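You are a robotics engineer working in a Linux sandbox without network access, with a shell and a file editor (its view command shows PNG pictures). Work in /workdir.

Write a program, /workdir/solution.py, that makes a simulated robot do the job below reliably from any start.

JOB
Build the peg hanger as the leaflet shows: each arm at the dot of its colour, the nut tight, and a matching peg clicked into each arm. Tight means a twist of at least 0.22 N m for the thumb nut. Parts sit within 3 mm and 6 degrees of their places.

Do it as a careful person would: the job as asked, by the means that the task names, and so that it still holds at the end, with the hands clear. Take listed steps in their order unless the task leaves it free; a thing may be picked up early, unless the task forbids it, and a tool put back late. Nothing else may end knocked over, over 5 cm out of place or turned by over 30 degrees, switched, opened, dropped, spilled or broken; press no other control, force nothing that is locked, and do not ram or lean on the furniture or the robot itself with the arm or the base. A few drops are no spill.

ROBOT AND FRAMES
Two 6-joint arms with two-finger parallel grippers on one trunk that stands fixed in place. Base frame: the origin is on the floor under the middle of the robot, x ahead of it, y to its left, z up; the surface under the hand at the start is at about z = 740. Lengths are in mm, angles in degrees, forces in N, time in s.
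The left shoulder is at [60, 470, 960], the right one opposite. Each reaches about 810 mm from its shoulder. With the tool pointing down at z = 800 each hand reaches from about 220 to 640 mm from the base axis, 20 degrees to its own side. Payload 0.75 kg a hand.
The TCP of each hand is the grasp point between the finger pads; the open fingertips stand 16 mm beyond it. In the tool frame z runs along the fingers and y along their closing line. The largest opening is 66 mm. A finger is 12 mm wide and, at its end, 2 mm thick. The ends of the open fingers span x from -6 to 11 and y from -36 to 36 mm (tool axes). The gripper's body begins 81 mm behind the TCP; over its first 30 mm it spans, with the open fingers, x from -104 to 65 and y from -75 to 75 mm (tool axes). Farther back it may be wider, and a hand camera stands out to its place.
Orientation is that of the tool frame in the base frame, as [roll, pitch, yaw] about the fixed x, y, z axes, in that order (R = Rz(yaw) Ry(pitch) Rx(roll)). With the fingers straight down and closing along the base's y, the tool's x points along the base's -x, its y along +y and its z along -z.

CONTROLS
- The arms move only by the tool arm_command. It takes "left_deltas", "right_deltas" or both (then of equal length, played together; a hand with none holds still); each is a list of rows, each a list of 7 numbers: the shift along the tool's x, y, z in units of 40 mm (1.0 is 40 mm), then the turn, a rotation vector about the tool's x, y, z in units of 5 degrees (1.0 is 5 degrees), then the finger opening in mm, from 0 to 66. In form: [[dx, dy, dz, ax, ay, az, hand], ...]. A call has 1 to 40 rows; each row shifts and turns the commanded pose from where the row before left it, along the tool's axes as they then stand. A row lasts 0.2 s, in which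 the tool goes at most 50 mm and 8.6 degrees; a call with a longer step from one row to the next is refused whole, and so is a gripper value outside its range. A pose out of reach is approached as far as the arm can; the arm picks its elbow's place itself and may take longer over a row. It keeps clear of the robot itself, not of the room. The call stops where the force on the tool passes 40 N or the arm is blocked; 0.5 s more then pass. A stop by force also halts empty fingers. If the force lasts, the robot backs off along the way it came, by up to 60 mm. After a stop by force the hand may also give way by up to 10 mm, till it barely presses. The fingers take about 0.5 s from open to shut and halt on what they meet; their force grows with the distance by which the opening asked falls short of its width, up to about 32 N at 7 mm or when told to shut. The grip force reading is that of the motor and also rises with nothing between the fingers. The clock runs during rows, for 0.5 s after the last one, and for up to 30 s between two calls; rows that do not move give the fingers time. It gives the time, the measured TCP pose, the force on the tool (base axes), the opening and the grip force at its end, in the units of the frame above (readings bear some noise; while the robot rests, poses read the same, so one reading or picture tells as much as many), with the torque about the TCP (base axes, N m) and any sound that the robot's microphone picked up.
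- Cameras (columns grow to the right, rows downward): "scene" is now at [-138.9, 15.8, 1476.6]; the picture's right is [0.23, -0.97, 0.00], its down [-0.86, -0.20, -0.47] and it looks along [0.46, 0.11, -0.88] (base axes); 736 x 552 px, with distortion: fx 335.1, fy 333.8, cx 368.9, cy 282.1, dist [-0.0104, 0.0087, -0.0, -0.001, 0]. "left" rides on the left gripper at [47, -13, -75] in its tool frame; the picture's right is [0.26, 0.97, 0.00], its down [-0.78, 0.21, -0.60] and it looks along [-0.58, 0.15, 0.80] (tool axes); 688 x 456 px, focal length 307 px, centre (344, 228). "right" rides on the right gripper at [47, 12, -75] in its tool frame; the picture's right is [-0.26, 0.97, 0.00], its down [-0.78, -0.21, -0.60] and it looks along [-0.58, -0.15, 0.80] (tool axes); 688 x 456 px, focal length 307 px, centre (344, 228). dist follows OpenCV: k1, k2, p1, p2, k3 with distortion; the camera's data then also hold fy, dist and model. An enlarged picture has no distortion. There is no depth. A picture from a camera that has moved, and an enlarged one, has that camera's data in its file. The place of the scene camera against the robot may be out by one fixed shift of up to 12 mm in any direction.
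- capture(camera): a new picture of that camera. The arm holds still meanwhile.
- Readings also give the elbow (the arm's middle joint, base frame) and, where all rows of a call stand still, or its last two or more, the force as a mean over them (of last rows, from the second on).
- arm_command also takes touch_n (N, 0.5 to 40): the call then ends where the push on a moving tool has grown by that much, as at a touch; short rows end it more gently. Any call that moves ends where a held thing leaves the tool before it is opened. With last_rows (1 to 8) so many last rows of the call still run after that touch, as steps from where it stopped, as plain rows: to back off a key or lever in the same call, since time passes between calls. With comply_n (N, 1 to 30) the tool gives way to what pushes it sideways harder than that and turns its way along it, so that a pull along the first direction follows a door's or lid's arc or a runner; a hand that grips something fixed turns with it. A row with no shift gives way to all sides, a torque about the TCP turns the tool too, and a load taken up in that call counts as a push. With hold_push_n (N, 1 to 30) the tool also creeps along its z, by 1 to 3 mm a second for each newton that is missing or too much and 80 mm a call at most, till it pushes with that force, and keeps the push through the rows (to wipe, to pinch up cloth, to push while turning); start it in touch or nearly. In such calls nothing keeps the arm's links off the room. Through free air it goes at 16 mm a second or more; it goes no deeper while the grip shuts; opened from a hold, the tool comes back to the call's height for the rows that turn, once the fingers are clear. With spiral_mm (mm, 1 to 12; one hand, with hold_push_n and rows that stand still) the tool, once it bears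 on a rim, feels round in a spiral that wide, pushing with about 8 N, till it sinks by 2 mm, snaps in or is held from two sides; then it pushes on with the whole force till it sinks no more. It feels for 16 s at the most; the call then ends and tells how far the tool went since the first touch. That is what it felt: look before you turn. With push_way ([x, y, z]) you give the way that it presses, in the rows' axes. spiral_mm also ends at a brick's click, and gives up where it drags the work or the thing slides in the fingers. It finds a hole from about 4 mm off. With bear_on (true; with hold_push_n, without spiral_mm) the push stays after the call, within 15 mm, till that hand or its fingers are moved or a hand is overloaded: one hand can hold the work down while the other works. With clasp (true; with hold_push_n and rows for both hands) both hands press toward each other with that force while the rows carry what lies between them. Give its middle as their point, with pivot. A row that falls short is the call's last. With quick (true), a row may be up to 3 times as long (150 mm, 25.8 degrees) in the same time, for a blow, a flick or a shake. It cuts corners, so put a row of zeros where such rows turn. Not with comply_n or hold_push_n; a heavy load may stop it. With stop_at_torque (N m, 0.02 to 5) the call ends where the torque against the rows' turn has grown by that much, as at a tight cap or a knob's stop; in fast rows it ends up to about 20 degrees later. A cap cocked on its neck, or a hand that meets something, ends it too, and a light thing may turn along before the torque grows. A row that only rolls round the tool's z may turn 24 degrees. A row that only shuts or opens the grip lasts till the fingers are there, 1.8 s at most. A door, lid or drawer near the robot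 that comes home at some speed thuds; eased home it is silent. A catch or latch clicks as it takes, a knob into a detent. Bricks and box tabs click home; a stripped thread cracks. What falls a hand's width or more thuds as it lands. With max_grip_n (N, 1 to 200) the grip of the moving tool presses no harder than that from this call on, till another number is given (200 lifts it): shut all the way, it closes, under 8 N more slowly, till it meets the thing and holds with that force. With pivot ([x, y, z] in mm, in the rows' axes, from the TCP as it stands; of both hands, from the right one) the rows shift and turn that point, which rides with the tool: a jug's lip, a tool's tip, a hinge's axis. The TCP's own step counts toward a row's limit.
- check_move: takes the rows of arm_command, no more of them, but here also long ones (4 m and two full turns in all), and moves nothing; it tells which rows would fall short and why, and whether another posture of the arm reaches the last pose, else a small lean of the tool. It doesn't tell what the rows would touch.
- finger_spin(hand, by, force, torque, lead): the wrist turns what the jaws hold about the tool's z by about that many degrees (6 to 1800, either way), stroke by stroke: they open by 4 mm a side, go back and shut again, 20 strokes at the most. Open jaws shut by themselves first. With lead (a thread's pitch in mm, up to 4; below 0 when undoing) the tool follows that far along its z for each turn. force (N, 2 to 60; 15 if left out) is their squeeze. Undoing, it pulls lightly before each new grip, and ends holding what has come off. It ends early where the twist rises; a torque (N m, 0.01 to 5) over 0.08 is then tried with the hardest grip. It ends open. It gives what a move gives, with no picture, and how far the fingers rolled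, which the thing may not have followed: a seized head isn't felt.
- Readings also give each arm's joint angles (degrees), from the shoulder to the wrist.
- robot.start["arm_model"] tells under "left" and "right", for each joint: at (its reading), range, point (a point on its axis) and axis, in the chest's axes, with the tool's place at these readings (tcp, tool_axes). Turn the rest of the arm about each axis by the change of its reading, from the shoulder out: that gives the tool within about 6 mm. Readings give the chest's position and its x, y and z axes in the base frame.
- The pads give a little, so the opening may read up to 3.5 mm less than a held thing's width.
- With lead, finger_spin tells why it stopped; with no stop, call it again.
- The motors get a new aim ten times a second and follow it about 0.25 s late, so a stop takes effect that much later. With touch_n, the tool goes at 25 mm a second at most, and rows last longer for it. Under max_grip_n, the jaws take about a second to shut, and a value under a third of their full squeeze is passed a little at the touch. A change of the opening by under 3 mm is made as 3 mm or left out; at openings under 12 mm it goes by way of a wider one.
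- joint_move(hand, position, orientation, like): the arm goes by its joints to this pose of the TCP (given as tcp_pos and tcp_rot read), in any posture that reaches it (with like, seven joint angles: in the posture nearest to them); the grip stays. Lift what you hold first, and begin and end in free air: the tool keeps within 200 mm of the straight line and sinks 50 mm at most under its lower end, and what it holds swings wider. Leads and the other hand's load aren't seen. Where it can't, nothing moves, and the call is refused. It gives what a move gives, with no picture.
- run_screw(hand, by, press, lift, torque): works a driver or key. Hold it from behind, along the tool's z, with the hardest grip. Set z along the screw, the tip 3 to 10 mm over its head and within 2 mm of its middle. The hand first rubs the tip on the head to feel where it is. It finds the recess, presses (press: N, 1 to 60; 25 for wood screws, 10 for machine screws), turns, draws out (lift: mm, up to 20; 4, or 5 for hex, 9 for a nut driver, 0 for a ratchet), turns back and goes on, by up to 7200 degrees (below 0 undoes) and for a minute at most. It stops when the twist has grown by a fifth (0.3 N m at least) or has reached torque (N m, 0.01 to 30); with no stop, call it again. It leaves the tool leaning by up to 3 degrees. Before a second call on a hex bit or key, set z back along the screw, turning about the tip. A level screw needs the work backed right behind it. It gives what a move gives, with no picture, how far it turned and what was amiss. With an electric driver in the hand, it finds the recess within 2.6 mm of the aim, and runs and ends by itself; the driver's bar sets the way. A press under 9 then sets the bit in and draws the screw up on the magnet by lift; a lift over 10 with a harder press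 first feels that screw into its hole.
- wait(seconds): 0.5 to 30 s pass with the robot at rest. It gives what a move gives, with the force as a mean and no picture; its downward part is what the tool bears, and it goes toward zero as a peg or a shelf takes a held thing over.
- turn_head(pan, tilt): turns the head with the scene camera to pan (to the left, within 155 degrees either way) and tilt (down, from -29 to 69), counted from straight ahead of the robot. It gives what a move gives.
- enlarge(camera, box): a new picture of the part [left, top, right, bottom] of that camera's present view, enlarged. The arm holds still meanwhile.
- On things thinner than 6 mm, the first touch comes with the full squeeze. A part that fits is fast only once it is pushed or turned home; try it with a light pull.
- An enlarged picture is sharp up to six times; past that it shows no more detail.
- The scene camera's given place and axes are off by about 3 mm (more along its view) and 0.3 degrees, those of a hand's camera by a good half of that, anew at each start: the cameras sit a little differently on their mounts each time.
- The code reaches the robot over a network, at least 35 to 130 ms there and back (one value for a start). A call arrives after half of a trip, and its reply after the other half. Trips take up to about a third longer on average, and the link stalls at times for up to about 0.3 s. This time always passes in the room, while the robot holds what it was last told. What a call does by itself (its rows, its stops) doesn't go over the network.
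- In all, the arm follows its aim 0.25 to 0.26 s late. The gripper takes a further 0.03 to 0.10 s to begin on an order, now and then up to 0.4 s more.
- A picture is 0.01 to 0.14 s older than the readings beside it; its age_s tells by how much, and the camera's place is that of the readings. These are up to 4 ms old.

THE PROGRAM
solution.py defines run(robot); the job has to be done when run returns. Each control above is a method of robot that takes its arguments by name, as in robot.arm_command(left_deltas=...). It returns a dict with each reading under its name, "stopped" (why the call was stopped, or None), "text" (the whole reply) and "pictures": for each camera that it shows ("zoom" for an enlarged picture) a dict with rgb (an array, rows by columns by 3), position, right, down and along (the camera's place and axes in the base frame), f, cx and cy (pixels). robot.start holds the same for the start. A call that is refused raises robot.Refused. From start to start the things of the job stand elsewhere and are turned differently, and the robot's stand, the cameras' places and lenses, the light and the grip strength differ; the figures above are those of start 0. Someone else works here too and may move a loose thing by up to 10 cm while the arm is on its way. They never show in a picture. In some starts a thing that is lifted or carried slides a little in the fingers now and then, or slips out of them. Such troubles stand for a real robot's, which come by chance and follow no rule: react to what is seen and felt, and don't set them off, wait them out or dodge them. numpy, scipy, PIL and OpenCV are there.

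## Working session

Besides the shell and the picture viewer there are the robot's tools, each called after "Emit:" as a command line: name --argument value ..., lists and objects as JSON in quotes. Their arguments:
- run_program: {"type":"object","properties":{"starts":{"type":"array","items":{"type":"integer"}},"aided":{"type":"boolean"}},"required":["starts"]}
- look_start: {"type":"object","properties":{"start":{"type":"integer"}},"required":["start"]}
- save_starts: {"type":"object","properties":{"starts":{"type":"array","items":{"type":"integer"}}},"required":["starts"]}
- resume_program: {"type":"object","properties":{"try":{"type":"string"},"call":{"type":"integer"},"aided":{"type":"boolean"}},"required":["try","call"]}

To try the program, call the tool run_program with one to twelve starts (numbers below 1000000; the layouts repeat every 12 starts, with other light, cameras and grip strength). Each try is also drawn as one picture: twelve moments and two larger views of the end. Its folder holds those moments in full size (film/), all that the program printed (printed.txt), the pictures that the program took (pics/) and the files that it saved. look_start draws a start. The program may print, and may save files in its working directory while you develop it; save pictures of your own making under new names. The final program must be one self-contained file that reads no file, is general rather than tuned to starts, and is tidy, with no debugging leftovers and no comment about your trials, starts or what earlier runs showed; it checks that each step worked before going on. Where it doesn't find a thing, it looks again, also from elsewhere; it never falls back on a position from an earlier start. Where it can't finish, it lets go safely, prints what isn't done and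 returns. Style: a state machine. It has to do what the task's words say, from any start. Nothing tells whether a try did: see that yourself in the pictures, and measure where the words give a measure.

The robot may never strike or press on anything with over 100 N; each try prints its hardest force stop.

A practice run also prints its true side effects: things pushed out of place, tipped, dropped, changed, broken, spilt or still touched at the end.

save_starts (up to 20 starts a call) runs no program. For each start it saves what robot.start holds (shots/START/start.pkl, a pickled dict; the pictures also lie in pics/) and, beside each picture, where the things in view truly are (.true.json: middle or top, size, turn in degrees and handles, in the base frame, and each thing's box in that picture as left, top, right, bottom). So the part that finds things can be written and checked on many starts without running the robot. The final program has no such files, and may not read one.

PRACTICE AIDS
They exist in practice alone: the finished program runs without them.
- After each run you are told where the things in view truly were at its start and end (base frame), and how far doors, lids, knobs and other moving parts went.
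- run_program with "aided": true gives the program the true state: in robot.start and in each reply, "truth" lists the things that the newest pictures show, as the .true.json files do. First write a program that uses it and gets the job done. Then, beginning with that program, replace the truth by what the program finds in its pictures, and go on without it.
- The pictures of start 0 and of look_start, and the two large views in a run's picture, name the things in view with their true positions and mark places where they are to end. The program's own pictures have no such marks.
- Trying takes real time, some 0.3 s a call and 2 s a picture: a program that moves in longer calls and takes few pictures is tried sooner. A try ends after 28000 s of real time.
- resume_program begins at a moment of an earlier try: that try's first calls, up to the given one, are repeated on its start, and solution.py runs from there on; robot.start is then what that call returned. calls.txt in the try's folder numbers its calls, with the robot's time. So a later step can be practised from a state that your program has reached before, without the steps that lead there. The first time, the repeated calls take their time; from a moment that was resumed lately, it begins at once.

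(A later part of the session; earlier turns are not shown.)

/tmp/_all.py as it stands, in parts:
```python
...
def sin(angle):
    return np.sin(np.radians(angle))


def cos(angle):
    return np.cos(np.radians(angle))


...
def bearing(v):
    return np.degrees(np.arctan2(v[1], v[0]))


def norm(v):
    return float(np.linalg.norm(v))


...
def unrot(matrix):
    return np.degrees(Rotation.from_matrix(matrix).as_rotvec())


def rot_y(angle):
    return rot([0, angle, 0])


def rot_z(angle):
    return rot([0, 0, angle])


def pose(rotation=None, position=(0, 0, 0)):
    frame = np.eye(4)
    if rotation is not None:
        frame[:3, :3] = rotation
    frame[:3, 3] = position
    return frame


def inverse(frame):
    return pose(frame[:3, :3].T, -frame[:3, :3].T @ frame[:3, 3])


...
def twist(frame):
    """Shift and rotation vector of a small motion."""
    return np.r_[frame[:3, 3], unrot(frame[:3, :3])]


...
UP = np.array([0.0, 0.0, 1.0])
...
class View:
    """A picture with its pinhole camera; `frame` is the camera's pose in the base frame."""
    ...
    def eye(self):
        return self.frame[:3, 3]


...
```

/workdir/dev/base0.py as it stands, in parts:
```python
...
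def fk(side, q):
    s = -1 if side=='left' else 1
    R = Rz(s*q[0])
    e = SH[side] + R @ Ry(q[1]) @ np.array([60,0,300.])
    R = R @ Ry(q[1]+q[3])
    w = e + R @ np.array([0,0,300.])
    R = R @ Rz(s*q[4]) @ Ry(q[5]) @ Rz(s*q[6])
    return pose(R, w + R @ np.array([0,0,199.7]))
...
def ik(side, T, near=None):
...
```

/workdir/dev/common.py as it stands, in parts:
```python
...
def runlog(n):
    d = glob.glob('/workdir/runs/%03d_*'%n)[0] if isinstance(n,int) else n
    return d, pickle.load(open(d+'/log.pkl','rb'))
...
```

Emit:
run_program --starts '[0,9]'

```text
start 0: the program ran to its end; ended at 428 s after 270 calls; force stops 0; side effects: none; picture: runs/007_start0/film.png
truly, at the start (base frame, mm): hanger arm middle [618.0, 296.0, 749.0], turned 5.0 degrees; hanger arm middle [444.0, 181.0, 749.0], turned 179.0 degrees; hanger arm middle [438.0, 443.0, 749.0], turned 150.0 degrees; hanger arm middle [603.0, 351.0, 749.0], turned -8.0 degrees; hanger arm middle [482.0, 236.0, 749.0], turned 18.0 degrees; hanger arm middle [600.0, 480.0, 749.0], turned 94.0 degrees; hanger arm middle [655.0, 192.0, 749.0], turned -72.0 degrees; hanger arm middle [460.0, 314.0, 749.0], turned -4.0 degrees; clamping disc middle [316.0, -251.0, 744.0], turned -135.0 degrees; swivel peg middle [579.0, -193.0, 785.0], turned -82.0 degrees; swivel peg middle [641.0, -233.0, 785.0], turned -82.0 degrees; swivel peg middle [566.0, -98.0, 785.0], turned -82.0 degrees; swivel peg middle [628.0, -138.0, 785.0], turned -82.0 degrees; swivel peg middle [622.0, -90.0, 785.0], turned -82.0 degrees; swivel peg middle [573.0, -145.0, 785.0], turned -82.0 degrees; swivel peg middle [635.0, -186.0, 785.0], turned -82.0 degrees
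truly, at the end (base frame, mm): hanger arm middle [618.0, 296.0, 749.0], turned 5.0 degrees; hanger arm middle [444.0, 181.0, 749.0], turned 179.0 degrees; hanger arm middle [438.0, 443.0, 749.0], turned 150.0 degrees; hanger arm middle [603.0, 351.0, 749.0], turned -8.0 degrees; hanger arm middle [482.0, 236.0, 749.0], turned 18.0 degrees; hanger arm middle [600.0, 480.0, 749.0], turned 94.0 degrees; hanger arm middle [655.0, 192.0, 749.0], turned -72.0 degrees; hanger arm middle [460.0, 314.0, 749.0], turned -4.0 degrees; clamping disc middle [316.0, -251.0, 744.0], turned -135.0 degrees; swivel peg middle [579.0, -193.0, 785.0], turned -82.0 degrees; swivel peg middle [641.0, -233.0, 785.0], turned -82.0 degrees; swivel peg middle [566.0, -98.0, 785.0], turned -82.0 degrees; swivel peg middle [628.0, -138.0, 785.0], turned -82.0 degrees; swivel peg middle [622.0, -90.0, 785.0], turned -82.0 degrees; swivel peg middle [573.0, -145.0, 785.0], turned -82.0 degrees; swivel peg middle [635.0, -186.0, 785.0], turned -82.0 degrees
jm left 2.5 [ 0.1  2.   0.  -0.3  0.  -0.1 -0.2] [  3.2   1.6 -11.7] None 
jm right 3.9 [ 0.3  0.8  0.  -0.2 -0.2  0.2 -0.4] [ 1.1  0.5 -4.3] None 
[ 40.   11.1   0.  107.5  -0.   61.5   0. ]
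to0 left t 8.3 cmd [351.1 225.7 900. ] err [-1.8  1.  -0.7] rot [0.4 0.5 0.1] F [2.2, -1.5, 3.6] w 66.0 None q [ 40.1  11.2   0.  107.4   0.   62.    0.2]
[40.  38.7  0.  58.8  0.  62.5 -0. ]
to1 left t 58.2 cmd [519.6  84.3 930. ] err [-3.7  0.5 -8. ] rot [ 0.7  0.7 -0.3] F [-11.9, 9.2, -1.8] w 66.0 None q [40.2 39.1  0.  59.5 -0.1 62.5  0. ]
jm left 59.0 [ 0.1  0.5  0.   0.6 -0.1 -0.  -0.2] [-2.7  1.4 -8.5] None 
[ 44.9  50.5   0.   42.  -23.7  47.8  34.6]
to2 left t 109.1 cmd [596.2  20.  950. ] err [ -1.4   3.2 -12.9] rot [1.1 1.5 0.3] F [-11.6, 13.3, -1.2] w 66.0 None q [ 44.7  51.3   0.   42.1 -23.1  48.7  34.1]
[40.  65.4  0.  22.5 -0.  26.1  0. ]
to3 left t 159.1 cmd [657.5 -31.4 960. ] err [ -2.8   0.2 -17.7] rot [ 1.2  1.5 -0.2] F [-13.5, 10.5, 2.3] w 66.0 None q [40.1 65.8  0.  24.1  0.2 26.1 -0.2]
park left t 216.2 cmd [ 320.  730. 1050.] err [  4.8   2.2 -13.3] rot [-1.3  1.1  0. ] F [8.3, 6.8, 1.0] w 66.0 None q [-44.8   3.8   0.   89.9   0.2  88.1   0.2]
[ 40.   11.1   0.  107.5   0.   61.5   0. ]
to0 right t 220.6 cmd [ 351.1 -225.7  900. ] err [ 0.5 -1.1  0.5] rot [-0.3  0.3 -0.2] F [2.3, 1.1, 3.7] w 66.0 None q [ 39.8  11.3   0.  107.1   0.   62.1   0. ]
[40.  38.7  0.  58.8  0.  62.5 -0. ]
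to1 right t 270.9 cmd [519.6 -84.3 930. ] err [-4.7 -2.5 -9.4] rot [-1.1  1.   0.2] F [-12.6, -10.4, -2.1] w 66.0 None q [40.1 39.   0.  59.8 -0.1 62.7 -0.1]
jm right 271.7 [ 0.1  0.4  0.   0.6 -0.1  0.3 -0.1] [-3.5 -1.7 -8.6] None 
[ 35.1  50.5   0.   42.   23.7  47.8 -34.6]
to2 right t 321.2 cmd [596.2 -20.  950. ] err [ -2.5  -1.7 -13.9] rot [-1.2  1.1  0.1] F [-16.2, -11.0, -1.4] w 66.0 None q [ 35.2  51.2   0.   42.7  23.2  48.  -34.5]
[40.  65.4  0.  22.5 -0.  26.1  0. ]
to3 right t 372.0 cmd [657.5  31.4 960. ] err [ 1.6 -2.5 -4.1] rot [-0.5  0.5  0.1] F [3.4, 2.2, 2.4] w 66.0 None q [39.7 66.1  0.  21.5  0.8 27.1 -1. ]
park right t 428.1 cmd [ 320. -730. 1050.] err [ 3.5  0.  -9.3] rot [1.  1.1 0.2] F [7.8, -7.9, 1.7] w 66.0 None q [-44.5   3.2   0.   89.9  -0.1  88.5   0.2]
real 622.6181671619415

start 9: the program ran to its end; ended at 415 s after 270 calls; force stops 0; side effects: none; picture: runs/007_start9/film.png
truly, at the start (base frame, mm): hanger arm middle [639.0, 242.0, 749.0], turned 0.0 degrees; hanger arm middle [480.0, 196.0, 749.0], turned 178.0 degrees; hanger arm middle [307.0, 302.0, 749.0], turned 92.0 degrees; hanger arm middle [666.0, 281.0, 749.0], turned 6.0 degrees; hanger arm middle [570.0, 354.0, 749.0], turned 95.0 degrees; hanger arm middle [694.0, 378.0, 749.0], turned 62.0 degrees; hanger arm middle [613.0, 157.0, 749.0], turned 55.0 degrees; hanger arm middle [410.0, 113.0, 749.0], turned -11.0 degrees; clamping disc middle [403.0, -116.0, 744.0], turned 172.0 degrees; swivel peg middle [561.0, -294.0, 785.0], turned -103.0 degrees; swivel peg middle [605.0, -353.0, 785.0], turned -103.0 degrees; swivel peg middle [582.0, -201.0, 785.0], turned -103.0 degrees; swivel peg middle [626.0, -260.0, 785.0], turned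 -103.0 degrees; swivel peg middle [636.0, -213.0, 785.0], turned -103.0 degrees; swivel peg middle [571.0, -248.0, 785.0], turned -103.0 degrees; swivel peg middle [616.0, -307.0, 785.0], turned -103.0 degrees
truly, at the end (base frame, mm): hanger arm middle [639.0, 242.0, 749.0], turned 0.0 degrees; hanger arm middle [480.0, 196.0, 749.0], turned 178.0 degrees; hanger arm middle [307.0, 302.0, 749.0], turned 92.0 degrees; hanger arm middle [666.0, 281.0, 749.0], turned 6.0 degrees; hanger arm middle [570.0, 354.0, 749.0], turned 95.0 degrees; hanger arm middle [694.0, 378.0, 749.0], turned 62.0 degrees; hanger arm middle [613.0, 157.0, 749.0], turned 55.0 degrees; hanger arm middle [410.0, 113.0, 749.0], turned -11.0 degrees; clamping disc middle [403.0, -116.0, 744.0], turned 172.0 degrees; swivel peg middle [561.0, -294.0, 785.0], turned -103.0 degrees; swivel peg middle [605.0, -353.0, 785.0], turned -103.0 degrees; swivel peg middle [582.0, -201.0, 785.0], turned -103.0 degrees; swivel peg middle [626.0, -260.0, 785.0], turned -103.0 degrees; swivel peg middle [636.0, -213.0, 785.0], turned -103.0 degrees; swivel peg middle [571.0, -248.0, 785.0], turned -103.0 degrees; swivel peg middle [616.0, -307.0, 785.0], turned -103.0 degrees
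jm left 2.9 [ 0.2  2.1  0.  -0.4  0.   0.4  0.1] [  2.6   0.8 -11.5] None 
jm right 5.3 [ 0.2  2.2  0.  -0.4  0.1  0.1  0.2] [  3.5  -1.4 -12.2] None 
[ 40.   11.1   0.  107.5  -0.   61.5   0. ]
to0 left t 9.7 cmd [351.1 225.7 900. ] err [-0.6  0.3 -0. ] rot [0.4 0.3 0.2] F [2.6, -1.4, 4.3] w 65.9 None q [ 4.01e+01  1.14e+01  0.00e+00  1.07e+02 -1.00e-01  6.22e+01  3.00e-01]
[40.  38.7  0.  58.8  0.  62.5 -0. ]
to1 left t 57.7 cmd [519.6  84.3 930. ] err [-3.7  0.6 -8.9] rot [ 0.9  1.1 -0. ] F [-12.7, 10.3, -2.2] w 65.9 None q [40.2 39.3  0.  59.2  0.  62.9  0.2]
jm left 58.5 [ 0.1  0.6  0.   0.4 -0.   0.4  0. ] [-3.   1.4 -8.9] None 
[ 44.9  50.5   0.   42.  -23.7  47.8  34.6]
to2 left t 106.8 cmd [596.2  20.  950. ] err [ -1.8   2.9 -13.4] rot [1.1 1.3 0.2] F [-14.0, 14.5, -1.7] w 65.9 None q [ 44.8  51.2   0.   42.6 -23.4  48.2  34.4]
[40.  65.4  0.  22.5 -0.  26.1  0. ]
to3 left t 154.9 cmd [657.5 -31.4 960. ] err [ -1.   -1.3 -12.1] rot [ 0.7  0.9 -0.1] F [4.3, -3.7, 2.4] w 65.9 None q [40.1 66.9  0.  21.2 -0.1 27.1  0.1]
park left t 210.1 cmd [ 320.  730. 1050.] err [  2.    1.5 -12. ] rot [-1.3  1.3 -0. ] F [8.6, 7.2, 1.7] w 65.9 None q [-45.    3.4   0.   90.1   0.   88.3   0. ]
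[ 40.   11.1   0.  107.5   0.   61.5   0. ]
to0 right t 214.5 cmd [ 351.1 -225.7  900. ] err [-1.4 -0.2 -1.3] rot [-0.3  0.1 -0.1] F [1.7, -0.9, 2.6] w 65.9 None q [ 40.2  11.2   0.  107.5  -0.2  61.7   0.3]
[40.  38.7  0.  58.8  0.  62.5 -0. ]
to1 right t 262.9 cmd [519.6 -84.3 930. ] err [ -3.3  -1.1 -10.3] rot [-0.8  0.9  0.2] F [1.6, 1.9, 2.4] w 65.9 None q [40.1 39.2  0.  59.6 -0.1 62.4 -0.1]
jm right 263.7 [ 0.1  0.5  0.   0.8 -0.1 -0.1  0. ] [ -3.3  -1.1 -10.3] None 
[ 35.1  50.5   0.   42.   23.7  47.8 -34.6]
to2 right t 311.4 cmd [596.2 -20.  950. ] err [ -3.5  -0.4 -12.7] rot [-1.2  1.2  0. ] F [-13.5, -8.8, -0.5] w 65.9 None q [ 35.4  51.1   0.   42.5  23.1  48.2 -34.1]
[40.  65.4  0.  22.5 -0.  26.1  0. ]
to3 right t 360.5 cmd [657.5  31.4 960. ] err [ -0.8  -0.8 -16.7] rot [-1.3  1.6 -0. ] F [-10.4, -9.6, 1.6] w 65.9 None q [40.  67.3  0.  20.8 -0.1 27.9  0.1]
park right t 414.8 cmd [ 320. -730. 1050.] err [  3.4  -3.3 -11.1] rot [1.1 1.1 0.2] F [5.7, -5.5, 1.2] w 65.9 None q [-45.    3.6   0.   89.7   0.   88.3  -0.3]
real 598.1675050258636
```

```bash
cd /workdir/dev; cat > fr3.py <<'EOF'
from common import *
np.set_printoptions(precision=2, suppress=True, linewidth=200, formatter={'float':lambda x:'%6.2f'%x})
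ns={}; exec(open('base0.py').read(),ns); ik=ns['ik']; fk=ns['fk']
def jac(side,q):
    T=fk(side,q); J=[]
    for j in [0,1,3,4,5,6]:
        d=q.copy(); d[j]+=.01; U=fk(side,d); J.append(np.r_[U[:3,3]-T[:3,3],unrot(U[:3,:3]@T[:3,:3].T)]*100)
    return np.array(J).T
def fuse(side,l):
    q=l['q'].copy(); T=fk(side,q); e=np.r_[l['T'][:3,3]-T[:3,3],unrot(l['T'][:3,:3]@T[:3,:3].T)]; J=jac(side,q); W=np.diag(1/np.array([.15,.15,.15,.08,.08,.08])**2)
    return np.delete(q,2)+np.linalg.solve(J.T@W@J+np.eye(6)/.08**2,J.T@W@e)
def data(run,side):
    d,L=runlog('/workdir/runs/'+run); out=[]
    for l in L:
        if l['kind']=='move' and l['side']==side:
            out.append(dict(tag=l['tag'],t=l['rep']['time_s'],c=np.delete(ik(side,l['cmd'],l['q']),2),q=fuse(side,l),W=np.r_[l['rep'][side+'_ft_force'],l['rep'][side+'_moment']],J=jac(side,l['q']),T=l['T']))
    return out
if __name__=='__main__':
    D=data('007_start0','left')
    for a,b in zip(D,D[1:]):
        if b['tag'][-1] in '2':
            J=b['J']; tau=(J[:3].T@b['W'][:3])*180/np.pi/1000+J[3:].T@b['W'][3:]
            print(b['tag'],'dq',b['q']-a['q'],'lag',b['c']-b['q'],'tau',tau)
EOF
python3 fr3.py
```

```text
to2 dq [  4.46  12.16 -16.63 -17.68 -15.21  34.64] lag [  0.15  -0.81  -0.07  -0.60  -0.95   0.43] tau [ -2.00   1.37   3.53   0.03   3.12   0.05]
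r2 dq [  1.17   0.07  -1.10  -0.21  -0.39   0.36] lag [  0.01  -0.55  -1.11   0.25  -0.03  -0.34] tau [ -1.81   1.77   3.88   0.04   3.19  -0.00]
r2 dq [ -0.01   0.69  -2.60  -0.49   0.78   6.72] lag [ -0.08  -0.99   0.15  -0.69  -0.53   0.68] tau [ -0.31   0.39   1.76   0.14   1.67   0.04]
r2 dq [  0.71   0.23   2.10  -0.82   3.83  -5.41] lag [  0.08  -0.67   0.42  -0.22  -0.18   0.09] tau [  0.08  -1.14  -0.73  -0.12  -0.34  -0.00]
r2 dq [ -1.82   0.37   1.49  -0.50  -0.86   6.29] lag [ -0.22  -1.08   1.01  -0.22  -0.95   0.43] tau [  0.52  -3.00  -2.42  -0.26  -0.98  -0.05]
r2 dq [  0.03  -0.01  -0.15   4.51  -2.13   0.32] lag [  0.06  -1.01  -0.45  -0.05  -0.32   0.16] tau [ -1.22   1.52   2.90  -0.05   2.35  -0.06]
r2 dq [ -0.51   0.01   1.77   2.19   1.18  -1.02] lag [ -0.28  -1.61   0.43   0.11  -0.21  -0.25] tau [  0.47  -1.07  -2.14  -0.12  -1.81  -0.04]
s2 dq [ -0.01   0.02  -0.02   0.02   0.10  -0.05] lag [ -0.27  -1.63   0.45   0.09  -0.31  -0.20] tau [  1.00  -0.61  -0.76   0.11  -0.68  -0.01]
r2 dq [  2.36   0.79   1.10  -0.40  -0.63   0.98] lag [  0.03  -0.98   0.76  -0.30  -0.78   0.25] tau [  0.53  -2.67  -1.93  -0.12  -0.63  -0.00]
r2 dq [ -1.80  -0.03  -0.28   2.92  -4.68  -7.99] lag [ -0.17  -0.94  -0.42   0.18  -0.52  -0.43] tau [ -0.73   1.46   3.40   0.02   2.79  -0.04]
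r2 dq [ -0.75   0.22  -0.18  -2.83  -0.77  -2.03] lag [ -0.23  -1.16   0.38  -0.23  -0.50  -0.09] tau [  0.24  -1.19  -0.80   0.05  -0.16   0.05]
r2 dq [ -2.01  -0.04   0.02   1.70   0.30   6.50] lag [ -0.22  -2.82   0.22  -0.07  -0.59   0.52] tau [  0.45   1.75   1.24   0.14   0.35  -0.06]
r2 dq [  0.79  -2.99  -0.42   0.59   1.50  -1.58] lag [ -0.03  -3.06  -0.25   0.05   0.02  -0.14] tau [  0.56  -0.85  -3.67  -0.09  -3.07   0.02]
r2 dq [  0.25  -0.00   0.64  -3.79   1.22  -2.82] lag [  0.05  -1.97  -0.04  -0.25  -0.09  -0.16] tau [  0.20   0.89   0.45   0.15  -0.07   0.01]
s2 dq [  0.02   0.01  -0.04  -0.11   0.07   0.00] lag [  0.03  -1.98   0.00  -0.14  -0.16  -0.16] tau [ -0.08   0.50   0.26   0.11  -0.10   0.06]
r2 dq [ -1.08  -0.02  -1.14   4.48  -0.71   1.42] lag [ -0.19  -1.19  -1.02   0.14   0.07  -0.08] tau [ -0.46   1.22   2.21   0.09   1.64   0.01]
w2 dq [ -0.02   0.00  -0.20   0.01   0.09  -0.00] lag [ -0.17  -1.20  -0.82   0.13  -0.02  -0.08] tau [  0.35   1.05   1.34   0.18   0.84  -0.03]
r2 dq [  2.36   0.03  -1.45  -4.19   1.64  -8.80] lag [ -0.01  -0.72  -0.53   0.10  -0.20  -0.39] tau [ -0.47   0.29   1.77   0.09   1.65   0.05]
r2 dq [  0.42   0.43  -0.85  -9.10  -0.87   0.48] lag [  0.16  -0.77  -0.46  -0.40  -0.33   0.36] tau [ -0.27  -0.62   0.66   0.06   1.12   0.04]
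r2 dq [ -1.83   0.02  -0.26  -2.40  -1.25   1.05] lag [ -0.10  -0.99  -0.42  -0.18  -0.47   0.17] tau [ -1.01   0.59   1.87   0.09   1.88   0.02]
r2 dq [  0.61   0.10  -0.23   2.31  -1.23   8.86] lag [  0.08  -0.55  -0.61   0.01   0.04   0.03] tau [ -0.84   0.42   1.09  -0.05   0.91  -0.04]
r2 dq [  0.13   0.85   2.15   3.21  -0.27   2.52] lag [  0.04  -1.05   0.49  -0.18  -0.73   0.36] tau [ -0.01   0.03   1.44   0.10   1.38  -0.03]
s2 dq [  0.01   0.01   0.04  -0.03  -0.05   0.19] lag [  0.03  -1.06   0.45  -0.15  -0.69   0.17] tau [  0.09  -2.33  -2.27  -0.26  -1.09   0.01]
r2 dq [  1.05   0.04   0.74   1.51   0.14  -4.41] lag [  0.10  -1.50   0.88  -0.36  -0.62   0.23] tau [  0.60  -0.99  -0.84  -0.02  -0.57  -0.02]
r2 dq [  0.82  -0.03  -0.42  -0.51   0.19   0.31] lag [  0.18  -1.75   0.26  -0.59  -0.50   0.43] tau [ -0.22  -0.55  -0.92  -0.08  -0.55   0.06]
r2 dq [ -0.41   0.05   2.08  -0.66  -3.12  -1.98] lag [ -0.13  -1.04  -0.07   0.04  -0.06  -0.58] tau [  0.79  -1.93  -2.19  -0.05  -1.16   0.07]
r2 dq [ -2.48   0.69  -0.90   0.10   2.12  -2.01] lag [ -0.11  -0.99  -0.15  -0.22   0.06   0.07] tau [ -1.98   1.82   3.87   0.14   2.94   0.05]
r2 dq [  0.79   0.30  -3.78  -0.19   1.99  -2.99] lag [ -0.12  -1.24   0.51  -0.11  -0.78   0.06] tau [ -1.03  -0.05   1.39  -0.12   1.63  -0.03]
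r2 dq [  1.51  -1.45  -0.49   5.66  -1.08   1.27] lag [  0.08  -3.99   0.84  -0.37  -0.87   0.70] tau [ -0.39   3.20   2.13   0.12   0.78  -0.01]
s2 dq [  0.01  -0.05   0.00   0.01   0.00   0.03] lag [  0.06  -3.94   0.84  -0.38  -0.87   0.67] tau [  0.25   2.74   1.77   0.19   0.57  -0.05]
r2 dq [ -0.17  -0.01  -0.42  -2.40  -1.70   0.60] lag [ -0.25  -1.65   1.34  -0.47  -1.39   0.38] tau [ -0.23  -1.36  -0.23  -0.03   0.50   0.03]
r2 dq [  0.14  -0.06   1.80  -0.90   1.29   7.11] lag [  0.08  -3.71   1.15  -0.40  -0.33   0.27] tau [  1.12   0.53  -2.78   0.03  -3.18   0.00]
w2 dq [  0.06  -0.19   0.20   0.01   0.05  -0.02] lag [  0.02  -3.52   0.95  -0.41  -0.38   0.29] tau [  1.34   0.60  -1.85   0.18  -2.28   0.06]
```

```bash
cd /workdir/dev; cat > fr4.py <<'EOF'
from fr3 import *
for k in '0123':
    X=[];Y=[];Z=[]
    for run in ['007_start0','007_start9']:
        for side in ['left','right']:
            D=data(run,side); s=np.array([1,1,1,1,1,1.]); g=len(Z); n=0
            for a,b in zip(D,D[1:]):
                if b['tag']=='r'+k:
                    dq=b['q']-a['q']; X.append(np.r_[b['c']-a['c'],np.tanh(dq/.15)]); Y.append(b['c']-b['q']); n+=1
            Z.append(n)
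    X=np.array(X);Y=np.array(Y); G=np.repeat(np.eye(4),Z,0)
    print('posture',k)
    for j in range(6):
        m=np.abs(X[:,6+j])>.9
        A=np.c_[X[:,6+j],G][m]; c=np.linalg.lstsq(A,Y[m,j],rcond=None)[0]; r0=(Y[m,j]-A@c).std()
        A=np.c_[X[:,6+j],G,X[:,:6]][m]; c2=np.linalg.lstsq(A,Y[m,j],rcond=None)[0]
        print(' j',j,'n',m.sum(),'band',c[:1],'off',c[1:],'sd %.2f'%r0,'| dcmd',c2[5:],'sd %.2f'%(Y[m,j]-A@c2).std())
EOF
python3 fr4.py
```

```text
posture 0
 j 0 n 78 band [  0.15] off [  0.09   0.09  -0.03   0.06] sd 0.12 | dcmd [ -0.00   0.03  -0.00  -0.00   0.02   0.00] sd 0.11
 j 1 n 43 band [  0.93] off [ -1.11  -1.18  -1.18  -1.10] sd 0.13 | dcmd [  0.02   0.00  -0.02  -0.00   0.01  -0.00] sd 0.12
 j 2 n 64 band [  0.41] off [ -0.17  -0.22   0.03  -0.42] sd 0.19 | dcmd [  0.02   0.00  -0.01  -0.00  -0.04  -0.01] sd 0.18
 j 3 n 96 band [  0.14] off [ -0.02  -0.04  -0.00  -0.00] sd 0.14 | dcmd [  0.01   0.01  -0.00   0.03   0.00   0.00] sd 0.13
 j 4 n 87 band [  0.25] off [ -0.23  -0.09  -0.28   0.09] sd 0.18 | dcmd [ -0.01   0.02   0.01  -0.00   0.04   0.00] sd 0.17
 j 5 n 98 band [  0.15] off [  0.10   0.11   0.04   0.07] sd 0.21 | dcmd [  0.02   0.00  -0.01   0.01   0.01   0.02] sd 0.19
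posture 1
 j 0 n 80 band [  0.14] off [  0.03  -0.00   0.03   0.02] sd 0.09 | dcmd [  0.02  -0.00  -0.00  -0.00  -0.01  -0.00] sd 0.09
 j 1 n 35 band [  1.20] off [ -1.81  -1.62  -1.70  -1.79] sd 0.18 | dcmd [  0.08  -0.04   0.04  -0.04   0.04  -0.00] sd 0.15
 j 2 n 81 band [  0.23] off [ -0.05  -0.37  -0.34  -0.09] sd 0.35 | dcmd [  0.05  -0.00   0.07  -0.00  -0.01   0.03] sd 0.32
 j 3 n 87 band [  0.15] off [  0.03   0.10   0.00   0.00] sd 0.15 | dcmd [ -0.00  -0.01  -0.02   0.02   0.00   0.01] sd 0.14
 j 4 n 83 band [  0.21] off [ -0.28  -0.04  -0.23  -0.25] sd 0.30 | dcmd [ -0.01  -0.02   0.04  -0.02   0.04  -0.01] sd 0.28
 j 5 n 93 band [  0.17] off [  0.04   0.06   0.02   0.06] sd 0.19 | dcmd [ -0.01   0.00   0.01  -0.00  -0.00   0.02] sd 0.18
posture 2
 j 0 n 83 band [  0.15] off [ -0.07   0.02   0.05   0.01] sd 0.10 | dcmd [ -0.01   0.00  -0.00   0.00  -0.00  -0.00] sd 0.10
 j 1 n 40 band [  1.08] off [ -2.12  -1.73  -1.80  -2.05] sd 0.52 | dcmd [  0.03   0.31   0.05   0.00   0.02  -0.03] sd 0.33
 j 2 n 82 band [  0.19] off [  0.18  -0.29  -0.25   0.11] sd 0.53 | dcmd [  0.03  -0.08   0.07   0.00  -0.04   0.02] sd 0.50
 j 3 n 93 band [  0.14] off [ -0.17   0.24  -0.19   0.30] sd 0.20 | dcmd [ -0.03   0.00   0.00   0.00   0.01  -0.00] sd 0.19
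 j 4 n 89 band [  0.16] off [ -0.38  -0.19  -0.15  -0.41] sd 0.37 | dcmd [ -0.03   0.01   0.02   0.01   0.10  -0.02] sd 0.33
 j 5 n 95 band [  0.15] off [  0.08   0.04   0.09  -0.11] sd 0.24 | dcmd [  0.00  -0.01   0.03  -0.00   0.02   0.01] sd 0.23
posture 3
 j 0 n 70 band [  0.11] off [ -0.00   0.03  -0.07  -0.00] sd 0.09 | dcmd [  0.02  -0.00  -0.01  -0.02   0.01   0.00] sd 0.08
 j 1 n 61 band [  0.25] off [ -2.21  -2.92  -2.48  -1.90] sd 1.15 | dcmd [ -0.12   0.32   0.18   0.03   0.09   0.04] sd 0.96
 j 2 n 97 band [ -0.50] off [  0.76   1.49   0.82  -0.43] sd 1.47 | dcmd [  0.02   0.07   0.18  -0.01   0.04   0.04] sd 1.43
 j 3 n 91 band [  0.10] off [  0.00  -0.03   0.15  -0.01] sd 0.41 | dcmd [  0.07   0.04  -0.01   0.02  -0.04  -0.02] sd 0.39
 j 4 n 90 band [ -0.14] off [ -0.76  -1.11  -0.99  -0.35] sd 0.81 | dcmd [ -0.09  -0.09   0.04  -0.00   0.22  -0.01] sd 0.75
 j 5 n 96 band [  0.09] off [  0.11   0.06  -0.09   0.06] sd 0.43 | dcmd [ -0.02  -0.02   0.01  -0.01   0.02   0.07] sd 0.39
```

```bash
cd /workdir/dev; cat > fr5.py <<'EOF'
from fr3 import *
band=np.array([.15,1.2,.45,.15,.22,.15])
rows=[]
for run in ['007_start0','007_start9']:
    for side in ['left','right']:
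        D=data(run,side)
        for k in '0123':
            S=[]
            for a,b in zip(D,D[1:]):
                if b['tag']=='r'+k:
                    dq=b['q']-a['q']; r=b['c']-b['q']-band*np.tanh(dq/.1); r[np.abs(dq)<.12]=np.nan
                    S.append(np.r_[r,np.linalg.norm(b['J'][:3]@(b['c']-a['c'])),np.linalg.norm(b['J'][3:]@(b['c']-a['c'])),b['t']-a['t'], b['J']@(b['c']-a['c'])])
            S=np.array(S); S[:,:6]-=np.nanmean(S[:,:6],0); rows.append((k,S))
for k in '0123':
    SS=[S for kk,S in rows if kk==k]; A=np.vstack(SS)
    print(k,'sd',np.nanstd(A[:,:6],0),'ac1',np.nanmean(np.vstack([S[1:,:6]*S[:-1,:6] for S in SS]),0)/np.nanvar(A[:,:6],0),'ac2',np.nanmean(np.vstack([S[2:,:6]*S[:-2,:6] for S in SS]),0)/np.nanvar(A[:,:6],0))
    m=A[:,6]<np.median(A[:,6]); print('   small',np.median(A[m,6]).round(1),np.nanstd(A[m,:6],0),'large',np.median(A[~m,6]).round(1),np.nanstd(A[~m,:6],0))
    # same command sequence in both starts: correlation
    B=np.vstack(SS[:2]); C=np.vstack(SS[2:]); print('   across starts',np.nanmean(B[:,:6]*C[:,:6],0)/np.nanvar(A[:,:6],0))
for k,S in rows:
    if k=='2': print(S[:,2])
EOF
python3 fr5.py; sed -n 20,26p ../runs/007_start0/calls.txt | cut -c1-400
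```

```text
0 sd [  0.12   0.31   0.23   0.15   0.18   0.21] ac1 [  0.25   0.31   0.23  -0.18   0.23   0.06] ac2 [  0.16  -0.45   0.24  -0.08   0.04  -0.03]
   small 14.2 [  0.11   0.27   0.24   0.15   0.18   0.22] large 28.4 [  0.13   0.35   0.21   0.14   0.18   0.18]
   across starts [ -0.01   0.67  -0.08   0.09   0.14  -0.01]
1 sd [  0.09   0.25   0.40   0.15   0.30   0.19] ac1 [  0.32  -0.06   0.16   0.06   0.15   0.01] ac2 [  0.04  -0.19   0.22   0.06  -0.02  -0.02]
   small 15.8 [  0.09   0.33   0.39   0.15   0.29   0.18] large 31.8 [  0.10   0.18   0.41   0.16   0.29   0.19]
   across starts [  0.00  -0.00   0.09   0.16   0.01   0.24]
2 sd [  0.10   0.73   0.57   0.20   0.37   0.24] ac1 [  0.54  -0.49   0.12   0.13  -0.01   0.14] ac2 [  0.27  -0.11   0.06   0.05   0.07  -0.04]
   small 16.5 [  0.10   0.39   0.58   0.21   0.37   0.23] large 35.4 [  0.09   0.84   0.53   0.19   0.35   0.24]
   across starts [ -0.09  -0.35  -0.04   0.05   0.17   0.17]
3 sd [  0.10   1.47   1.71   0.41   0.88   0.43] ac1 [  0.22   0.07   0.07  -0.04   0.18   0.01] ac2 [  0.09  -0.29  -0.06  -0.02  -0.06  -0.07]
   small 16.0 [  0.10   1.36   1.38   0.45   0.70   0.42] large 40.6 [  0.10   1.49   1.99   0.37   1.01   0.43]
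   across starts [  0.33  -0.32  -0.37  -0.04  -0.42   0.05]
[ -0.91   0.35  -0.27   0.32  -0.29  -0.26   0.07  -0.22   0.56    nan  -0.04  -0.73  -0.82  -0.33  -0.26  -0.22  -0.42  -0.21   0.19   0.46  -0.77   0.05   0.71   1.04   1.54   0.45]
[   nan  -0.12   0.32   0.07   0.19  -0.49   0.03   0.05    nan   0.85    nan  -0.26  -0.21  -0.19   0.19   0.52  -1.15   0.18   0.48   0.13  -0.30   0.25   0.14    nan    nan  -0.67]
[  0.83   0.09  -0.22  -0.16  -0.59  -0.94  -0.23   0.55   0.09    nan    nan    nan   0.23  -0.04   0.19   0.40   0.22   0.22  -0.36   0.63   0.18    nan  -0.27  -0.33   0.38  -0.87]
[  0.24  -0.05  -0.93  -0.62   0.64   0.32    nan   0.23   0.81  -0.19    nan    nan  -1.70  -0.57  -0.54   1.31   0.16   1.23  -0.64  -0.23   0.32  -0.53   1.39    nan  -0.02  -0.63]
20 33.4 s arm_command
21 34.8 s arm_command
22 35.9 s arm_command
23 37.3 s arm_command
24 38.3 s arm_command
25 39.1 s arm_command
26 40.6 s arm_command
```

```bash
cd /workdir/dev; cat > kin2.py <<'EOF'
from common import *
def fk(side,q,x):
    s=-1 if side=='left' else 1
    R=rot_z(s*q[0]); e=np.array([60+x[0],-s*(470+x[1]),960+x[2]])+R@rot_y(q[1])@[60+x[3],0,300+x[4]]
    R=R@rot_y(q[1]+q[3]); w=e+R@[x[5],0,300+x[6]]; R=R@rot_z(s*q[4])@rot_y(q[5])@rot_z(s*q[6])
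    return pose(R,w+R@[x[7],x[8],199.7+x[9]])
D=[]
for run in ['007_start0','007_start9','006_start0','006_start9']:
    d,L=runlog('/workdir/runs/'+run); D+=[(l['side'],l['q'],l['T']) for l in L if l['kind']=='move'][::2]
res=lambda x:np.array([np.r_[fk(s,q,x)[:3,3]-T[:3,3],unrot(fk(s,q,x)[:3,:3]@T[:3,:3].T)] for s,q,T in D])
r=least_squares(lambda x:np.r_[res(x)[:,:3].ravel()*2,x/2],np.zeros(10)); print(r.x,res(r.x).std(0),res(r.x).mean(0),res(0*r.x).std(0),res(0*r.x).mean(0))
for run in ['006_start0','006_start9']:
  d,L=runlog('/workdir/runs/'+run)
  for side in ['left','right']:
    M=np.array([twist(inverse(l['T'])@l['cam']) for l in L if l['kind']=='see' and l['side']==side])
    F=[inverse(l['T'])@View(dict(l['pic'],rgb=np.zeros((4,4,3)))).frame for l in L if l['kind']=='pic' and l['cam']==side and l['box'] is None]
    M=np.array([twist(f) for f in F]); print(side,np.median(M,0),M.std(0))
  print([ (l['name'],{k:v for k,v in l['pic'].items() if k in('f','cx','cy','age_s','fy')}) for l in L if l['kind']=='pic'][:6])
EOF
python3 kin2.py
```

```text
[ 0.1  -0.13 -0.15 -0.61 -0.02 -0.09  0.03 -0.01  0.02 -0.02] [0.27 0.29 0.38 0.07 0.06 0.06] [-0.    0.02  0.    0.    0.01 -0.  ] [0.28 0.33 0.41 0.07 0.06 0.06] [ 0.21  0.   -0.31  0.    0.01 -0.  ]
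left [ 46.93 -12.23 -75.27 -31.14 -23.99  72.46] [0.36 0.32 0.14 0.04 0.08 0.02]
right [ 47.06  12.81 -76.13 -25.71 -33.38 100.8 ] [0.4  0.34 0.19 0.14 0.06 0.07]
[('s_full', {'f': 335.1, 'cx': 368.9, 'cy': 282.1, 'fy': 333.8, 'age_s': 0.045}), ('s_hub', {'f': 1994.9, 'cx': 484.6, 'cy': 324.2, 'age_s': 0.028}), ('s_leaf', {'f': 1891.8, 'cx': 467.4, 'cy': 702.7, 'age_s': 0.039}), ('left_p0_f', {'f': 306.9, 'cx': 344.0, 'cy': 228.0, 'age_s': 0.025}), ('left_p0', {'f': 1070.8, 'cx': 413.6, 'cy': 615.8, 'age_s': 0.036}), ('left_p1_f', {'f': 306.9, 'cx': 344.0, 'cy': 228.0, 'age_s': 0.024})]
left [ 47.42 -12.87 -75.7  -31.11 -23.98  72.49] [0.39 0.42 0.17 0.07 0.04 0.02]
right [ 46.33  12.22 -75.55 -25.69 -33.39 100.87] [0.78 0.6  0.18 0.05 0.04 0.03]
[('s_full', {'f': 288.7, 'cx': 368.9, 'cy': 282.1, 'fy': 287.6, 'age_s': 0.028}), ('s_hub', {'f': 1718.4, 'cx': 362.5, 'cy': 396.9, 'age_s': 0.051}), ('s_leaf', {'f': 1715.3, 'cx': 362.8, 'cy': 722.0, 'age_s': 0.021}), ('left_p0_f', {'f': 306.9, 'cx': 344.0, 'cy': 228.0, 'age_s': 0.02}), ('left_p0', {'f': 1091.6, 'cx': 332.1, 'cy': 690.0, 'age_s': 0.046}), ('left_p1_f', {'f': 306.9, 'cx': 344.0, 'cy': 228.0, 'age_s': 0.043})]
```

```bash
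cd /workdir; df -h . | tail -1; du -sh runs; ls runs/006_start0/pics | head -5; cat > src/30_links.py <<'EOF'


# ---------------------------------------------------------------- the robot's geometry

def turns(axis, angles):
    """Rotations about the y (1) or z (2) axis, one for each angle."""
    a, b = (2, 0) if axis == 1 else (0, 1)
    matrices = np.zeros(np.shape(angles) + (3, 3))
    matrices[..., axis, axis] = 1
    matrices[..., a, a] = matrices[..., b, b] = cos(angles)
    matrices[..., b, a], matrices[..., a, b] = sin(angles), -sin(angles)
    return matrices


def tool_axes(azimuth, tilt):
    """Fingers leaning from straight down toward an azimuth, closing level, with the camera underneath."""
    return rot_z(azimuth) @ rot_y(180 - tilt)


class Links:
    """The kinematics of one arm. Joints: waist, shoulder, elbow, forearm roll, wrist bend, wrist roll."""

    UPPER_ARM = np.array([59.5, 0, 300])
    FOREARM, HAND = 300.0, 199.7
    STRAIGHT = bearing(UPPER_ARM[[2, 0]])
    LOWEST = np.array([-150, -60, STRAIGHT + 18, -160, 12, -160])
    HIGHEST = np.array([150, 66, 150, 160, 116, 160])

    def __init__(self, side):
        self.sign = -1 if side == "left" else 1
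        self.shoulder = np.array([60.0, -470.0 * self.sign, 960.0])

    def chain(self, angles):
        """The frames of the upper arm, the forearm, the wrist and the tool."""
        angles = np.asarray(angles, float)
        frames = np.zeros(angles.shape[:-1] + (4, 4, 4))
        frames[..., 3, 3] = 1
        upper = turns(2, self.sign * angles[..., 0]) @ turns(1, angles[..., 1])
        fore = upper @ turns(1, angles[..., 2])
        wrist = fore @ turns(2, self.sign * angles[..., 3]) @ turns(1, angles[..., 4])
        tool = wrist @ turns(2, self.sign * angles[..., 5])
        place = self.shoulder
        for link, (axes, step) in enumerate([(upper, 0), (fore, upper @ self.UPPER_ARM),
                                             (wrist, fore[..., 2] * self.FOREARM), (tool, tool[..., 2] * self.HAND)]):
            place = place + step
            frames[..., link, :3, :3], frames[..., link, :3, 3] = axes, place
        return frames

    def forward(self, angles):
        return self.chain(angles)[..., 3, :, :]

    def jacobian(self, angles):
        """The TCP's shift (mm) and turn (degrees) for one degree of each joint."""
        upper, fore, wrist, tool = self.chain(angles)
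        axes = np.array([self.sign * UP, upper[:3, 1], upper[:3, 1], self.sign * fore[:3, 2], wrist[:3, 1],
                         self.sign * tool[:3, 2]])
        pivots = np.array([upper, upper, fore, wrist, wrist, wrist])[:, :3, 3]
        return np.vstack([np.radians(np.cross(axes, tool[:3, 3] - pivots)).T, axes.T])

    def solve(self, frames):
        """The joint angles for tool poses, with the elbow up and a positive wrist bend; nan out of reach."""
        frames = np.asarray(frames)
        x, y, z = np.moveaxis(frames[..., :3, 3] - self.HAND * frames[..., :3, 2] - self.shoulder, -1, 0)
        upper = norm(self.UPPER_ARM)
        closing = (x * x + y * y + z * z - upper ** 2 - self.FOREARM ** 2) / (2 * upper * self.FOREARM)
        bend = np.degrees(np.arccos(np.where(np.abs(closing) < 1, closing, np.nan)))
        waist = bearing((x, y))
        shoulder = (bearing((z, np.hypot(x, y))) - self.STRAIGHT
                    - bearing((upper + self.FOREARM * cos(bend), self.FOREARM * sin(bend))))
        fore = turns(2, waist) @ turns(1, shoulder + bend + self.STRAIGHT)
        hand = np.moveaxis(np.swapaxes(fore, -1, -2) @ frames[..., :3, :3], (-2, -1), (0, 1))
        return np.stack([self.sign * waist, shoulder, bend + self.STRAIGHT, self.sign * bearing(hand[:, 2]),
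                         np.degrees(np.arccos(np.clip(hand[2, 2], -1, 1))),
                         self.sign * bearing((-hand[2, 0], hand[2, 1]))], -1)

    def room(self, angles):
        """The degrees left to the nearest joint limit; negative beyond one or out of reach."""
        return np.nan_to_num(np.minimum(angles - self.LOWEST, self.HIGHEST - angles).min(-1), nan=-90)

    def lag(self, angles, direction):
        """How far the motors' aim has to lead the joints, against gravity and friction, to move them that way."""
        upper, fore, wrist, _ = self.chain(angles)[:, :2, 3]
        load = (norm(fore - upper) * np.sign(angles[1] + self.STRAIGHT) + norm(wrist - upper)) / 1000
        middle = np.array([0, -0.25 - 2.1 * load, -0.1, 0, -0.2, 0])
        width = np.array([0.15, 0.5 + 1.05 * load, 0.45, 0.15, 0.22, 0.15])
        return middle + width * direction
EOF
cat > dev/fr6.py <<'EOF'
from fr3 import *
for k in '0123':
    up=[];dn=[]
    for run in ['007_start0','007_start9']:
        for side in ['left','right']:
            D=data(run,side); K=Links(side); u=[];d=[]
            for a,b in zip(D,D[1:]):
                if b['tag']=='r'+k:
                    dq=b['q']-a['q']; l=(b['c']-b['q']); 
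                    if dq[1]>.2: u.append(l[1])
                    if dq[1]<-.2: d.append(l[1])
                    q=b['q']; T=b['T']
            up.append(np.median(u)); dn.append(np.median(d) if d else np.nan)
    print(k,np.array(up),np.array(dn),K.lag(q,1)[1],K.lag(q,-1)[1], np.abs(K.solve(K.forward(q))-q).max(), np.abs(K.jacobian(q)-jac(side,np.insert(q,2,0))).max())
EOF
cd dev; python3 fr6.py
```

```text
/dev/vda        252G  1.7G   80G   3% /
257M	runs
000_left.json
000_left.png
000_right.json
000_right.png
000_scene.json
0 [ -0.15  -0.18  -0.29  -0.26] [ -2.00  -2.16  -2.13  -1.93] -0.27349719556474317 -2.3204915866942297 1.9539925233402755e-14 0.008457323164361874
1 [ -0.66  -0.42  -0.49  -0.62] [ -2.62  -2.84  -2.99  -3.04] -0.5723264340190897 -3.2169793020572683 4.263256414560601e-14 0.006457625231780284
2 [ -0.99  -0.78  -0.65  -0.80] [ -3.53  -3.01  -3.05  -3.23] -0.6353872883118794 -3.406161864935638 7.815970093361102e-14 0.006490018216901539
3 [ -1.14  -2.88  -2.17  -1.52] [ -3.82  -3.04  -2.54  -2.40] -0.688911466685022 -3.566734400055066 1.2789769243681803e-13 0.006940979890189103
```

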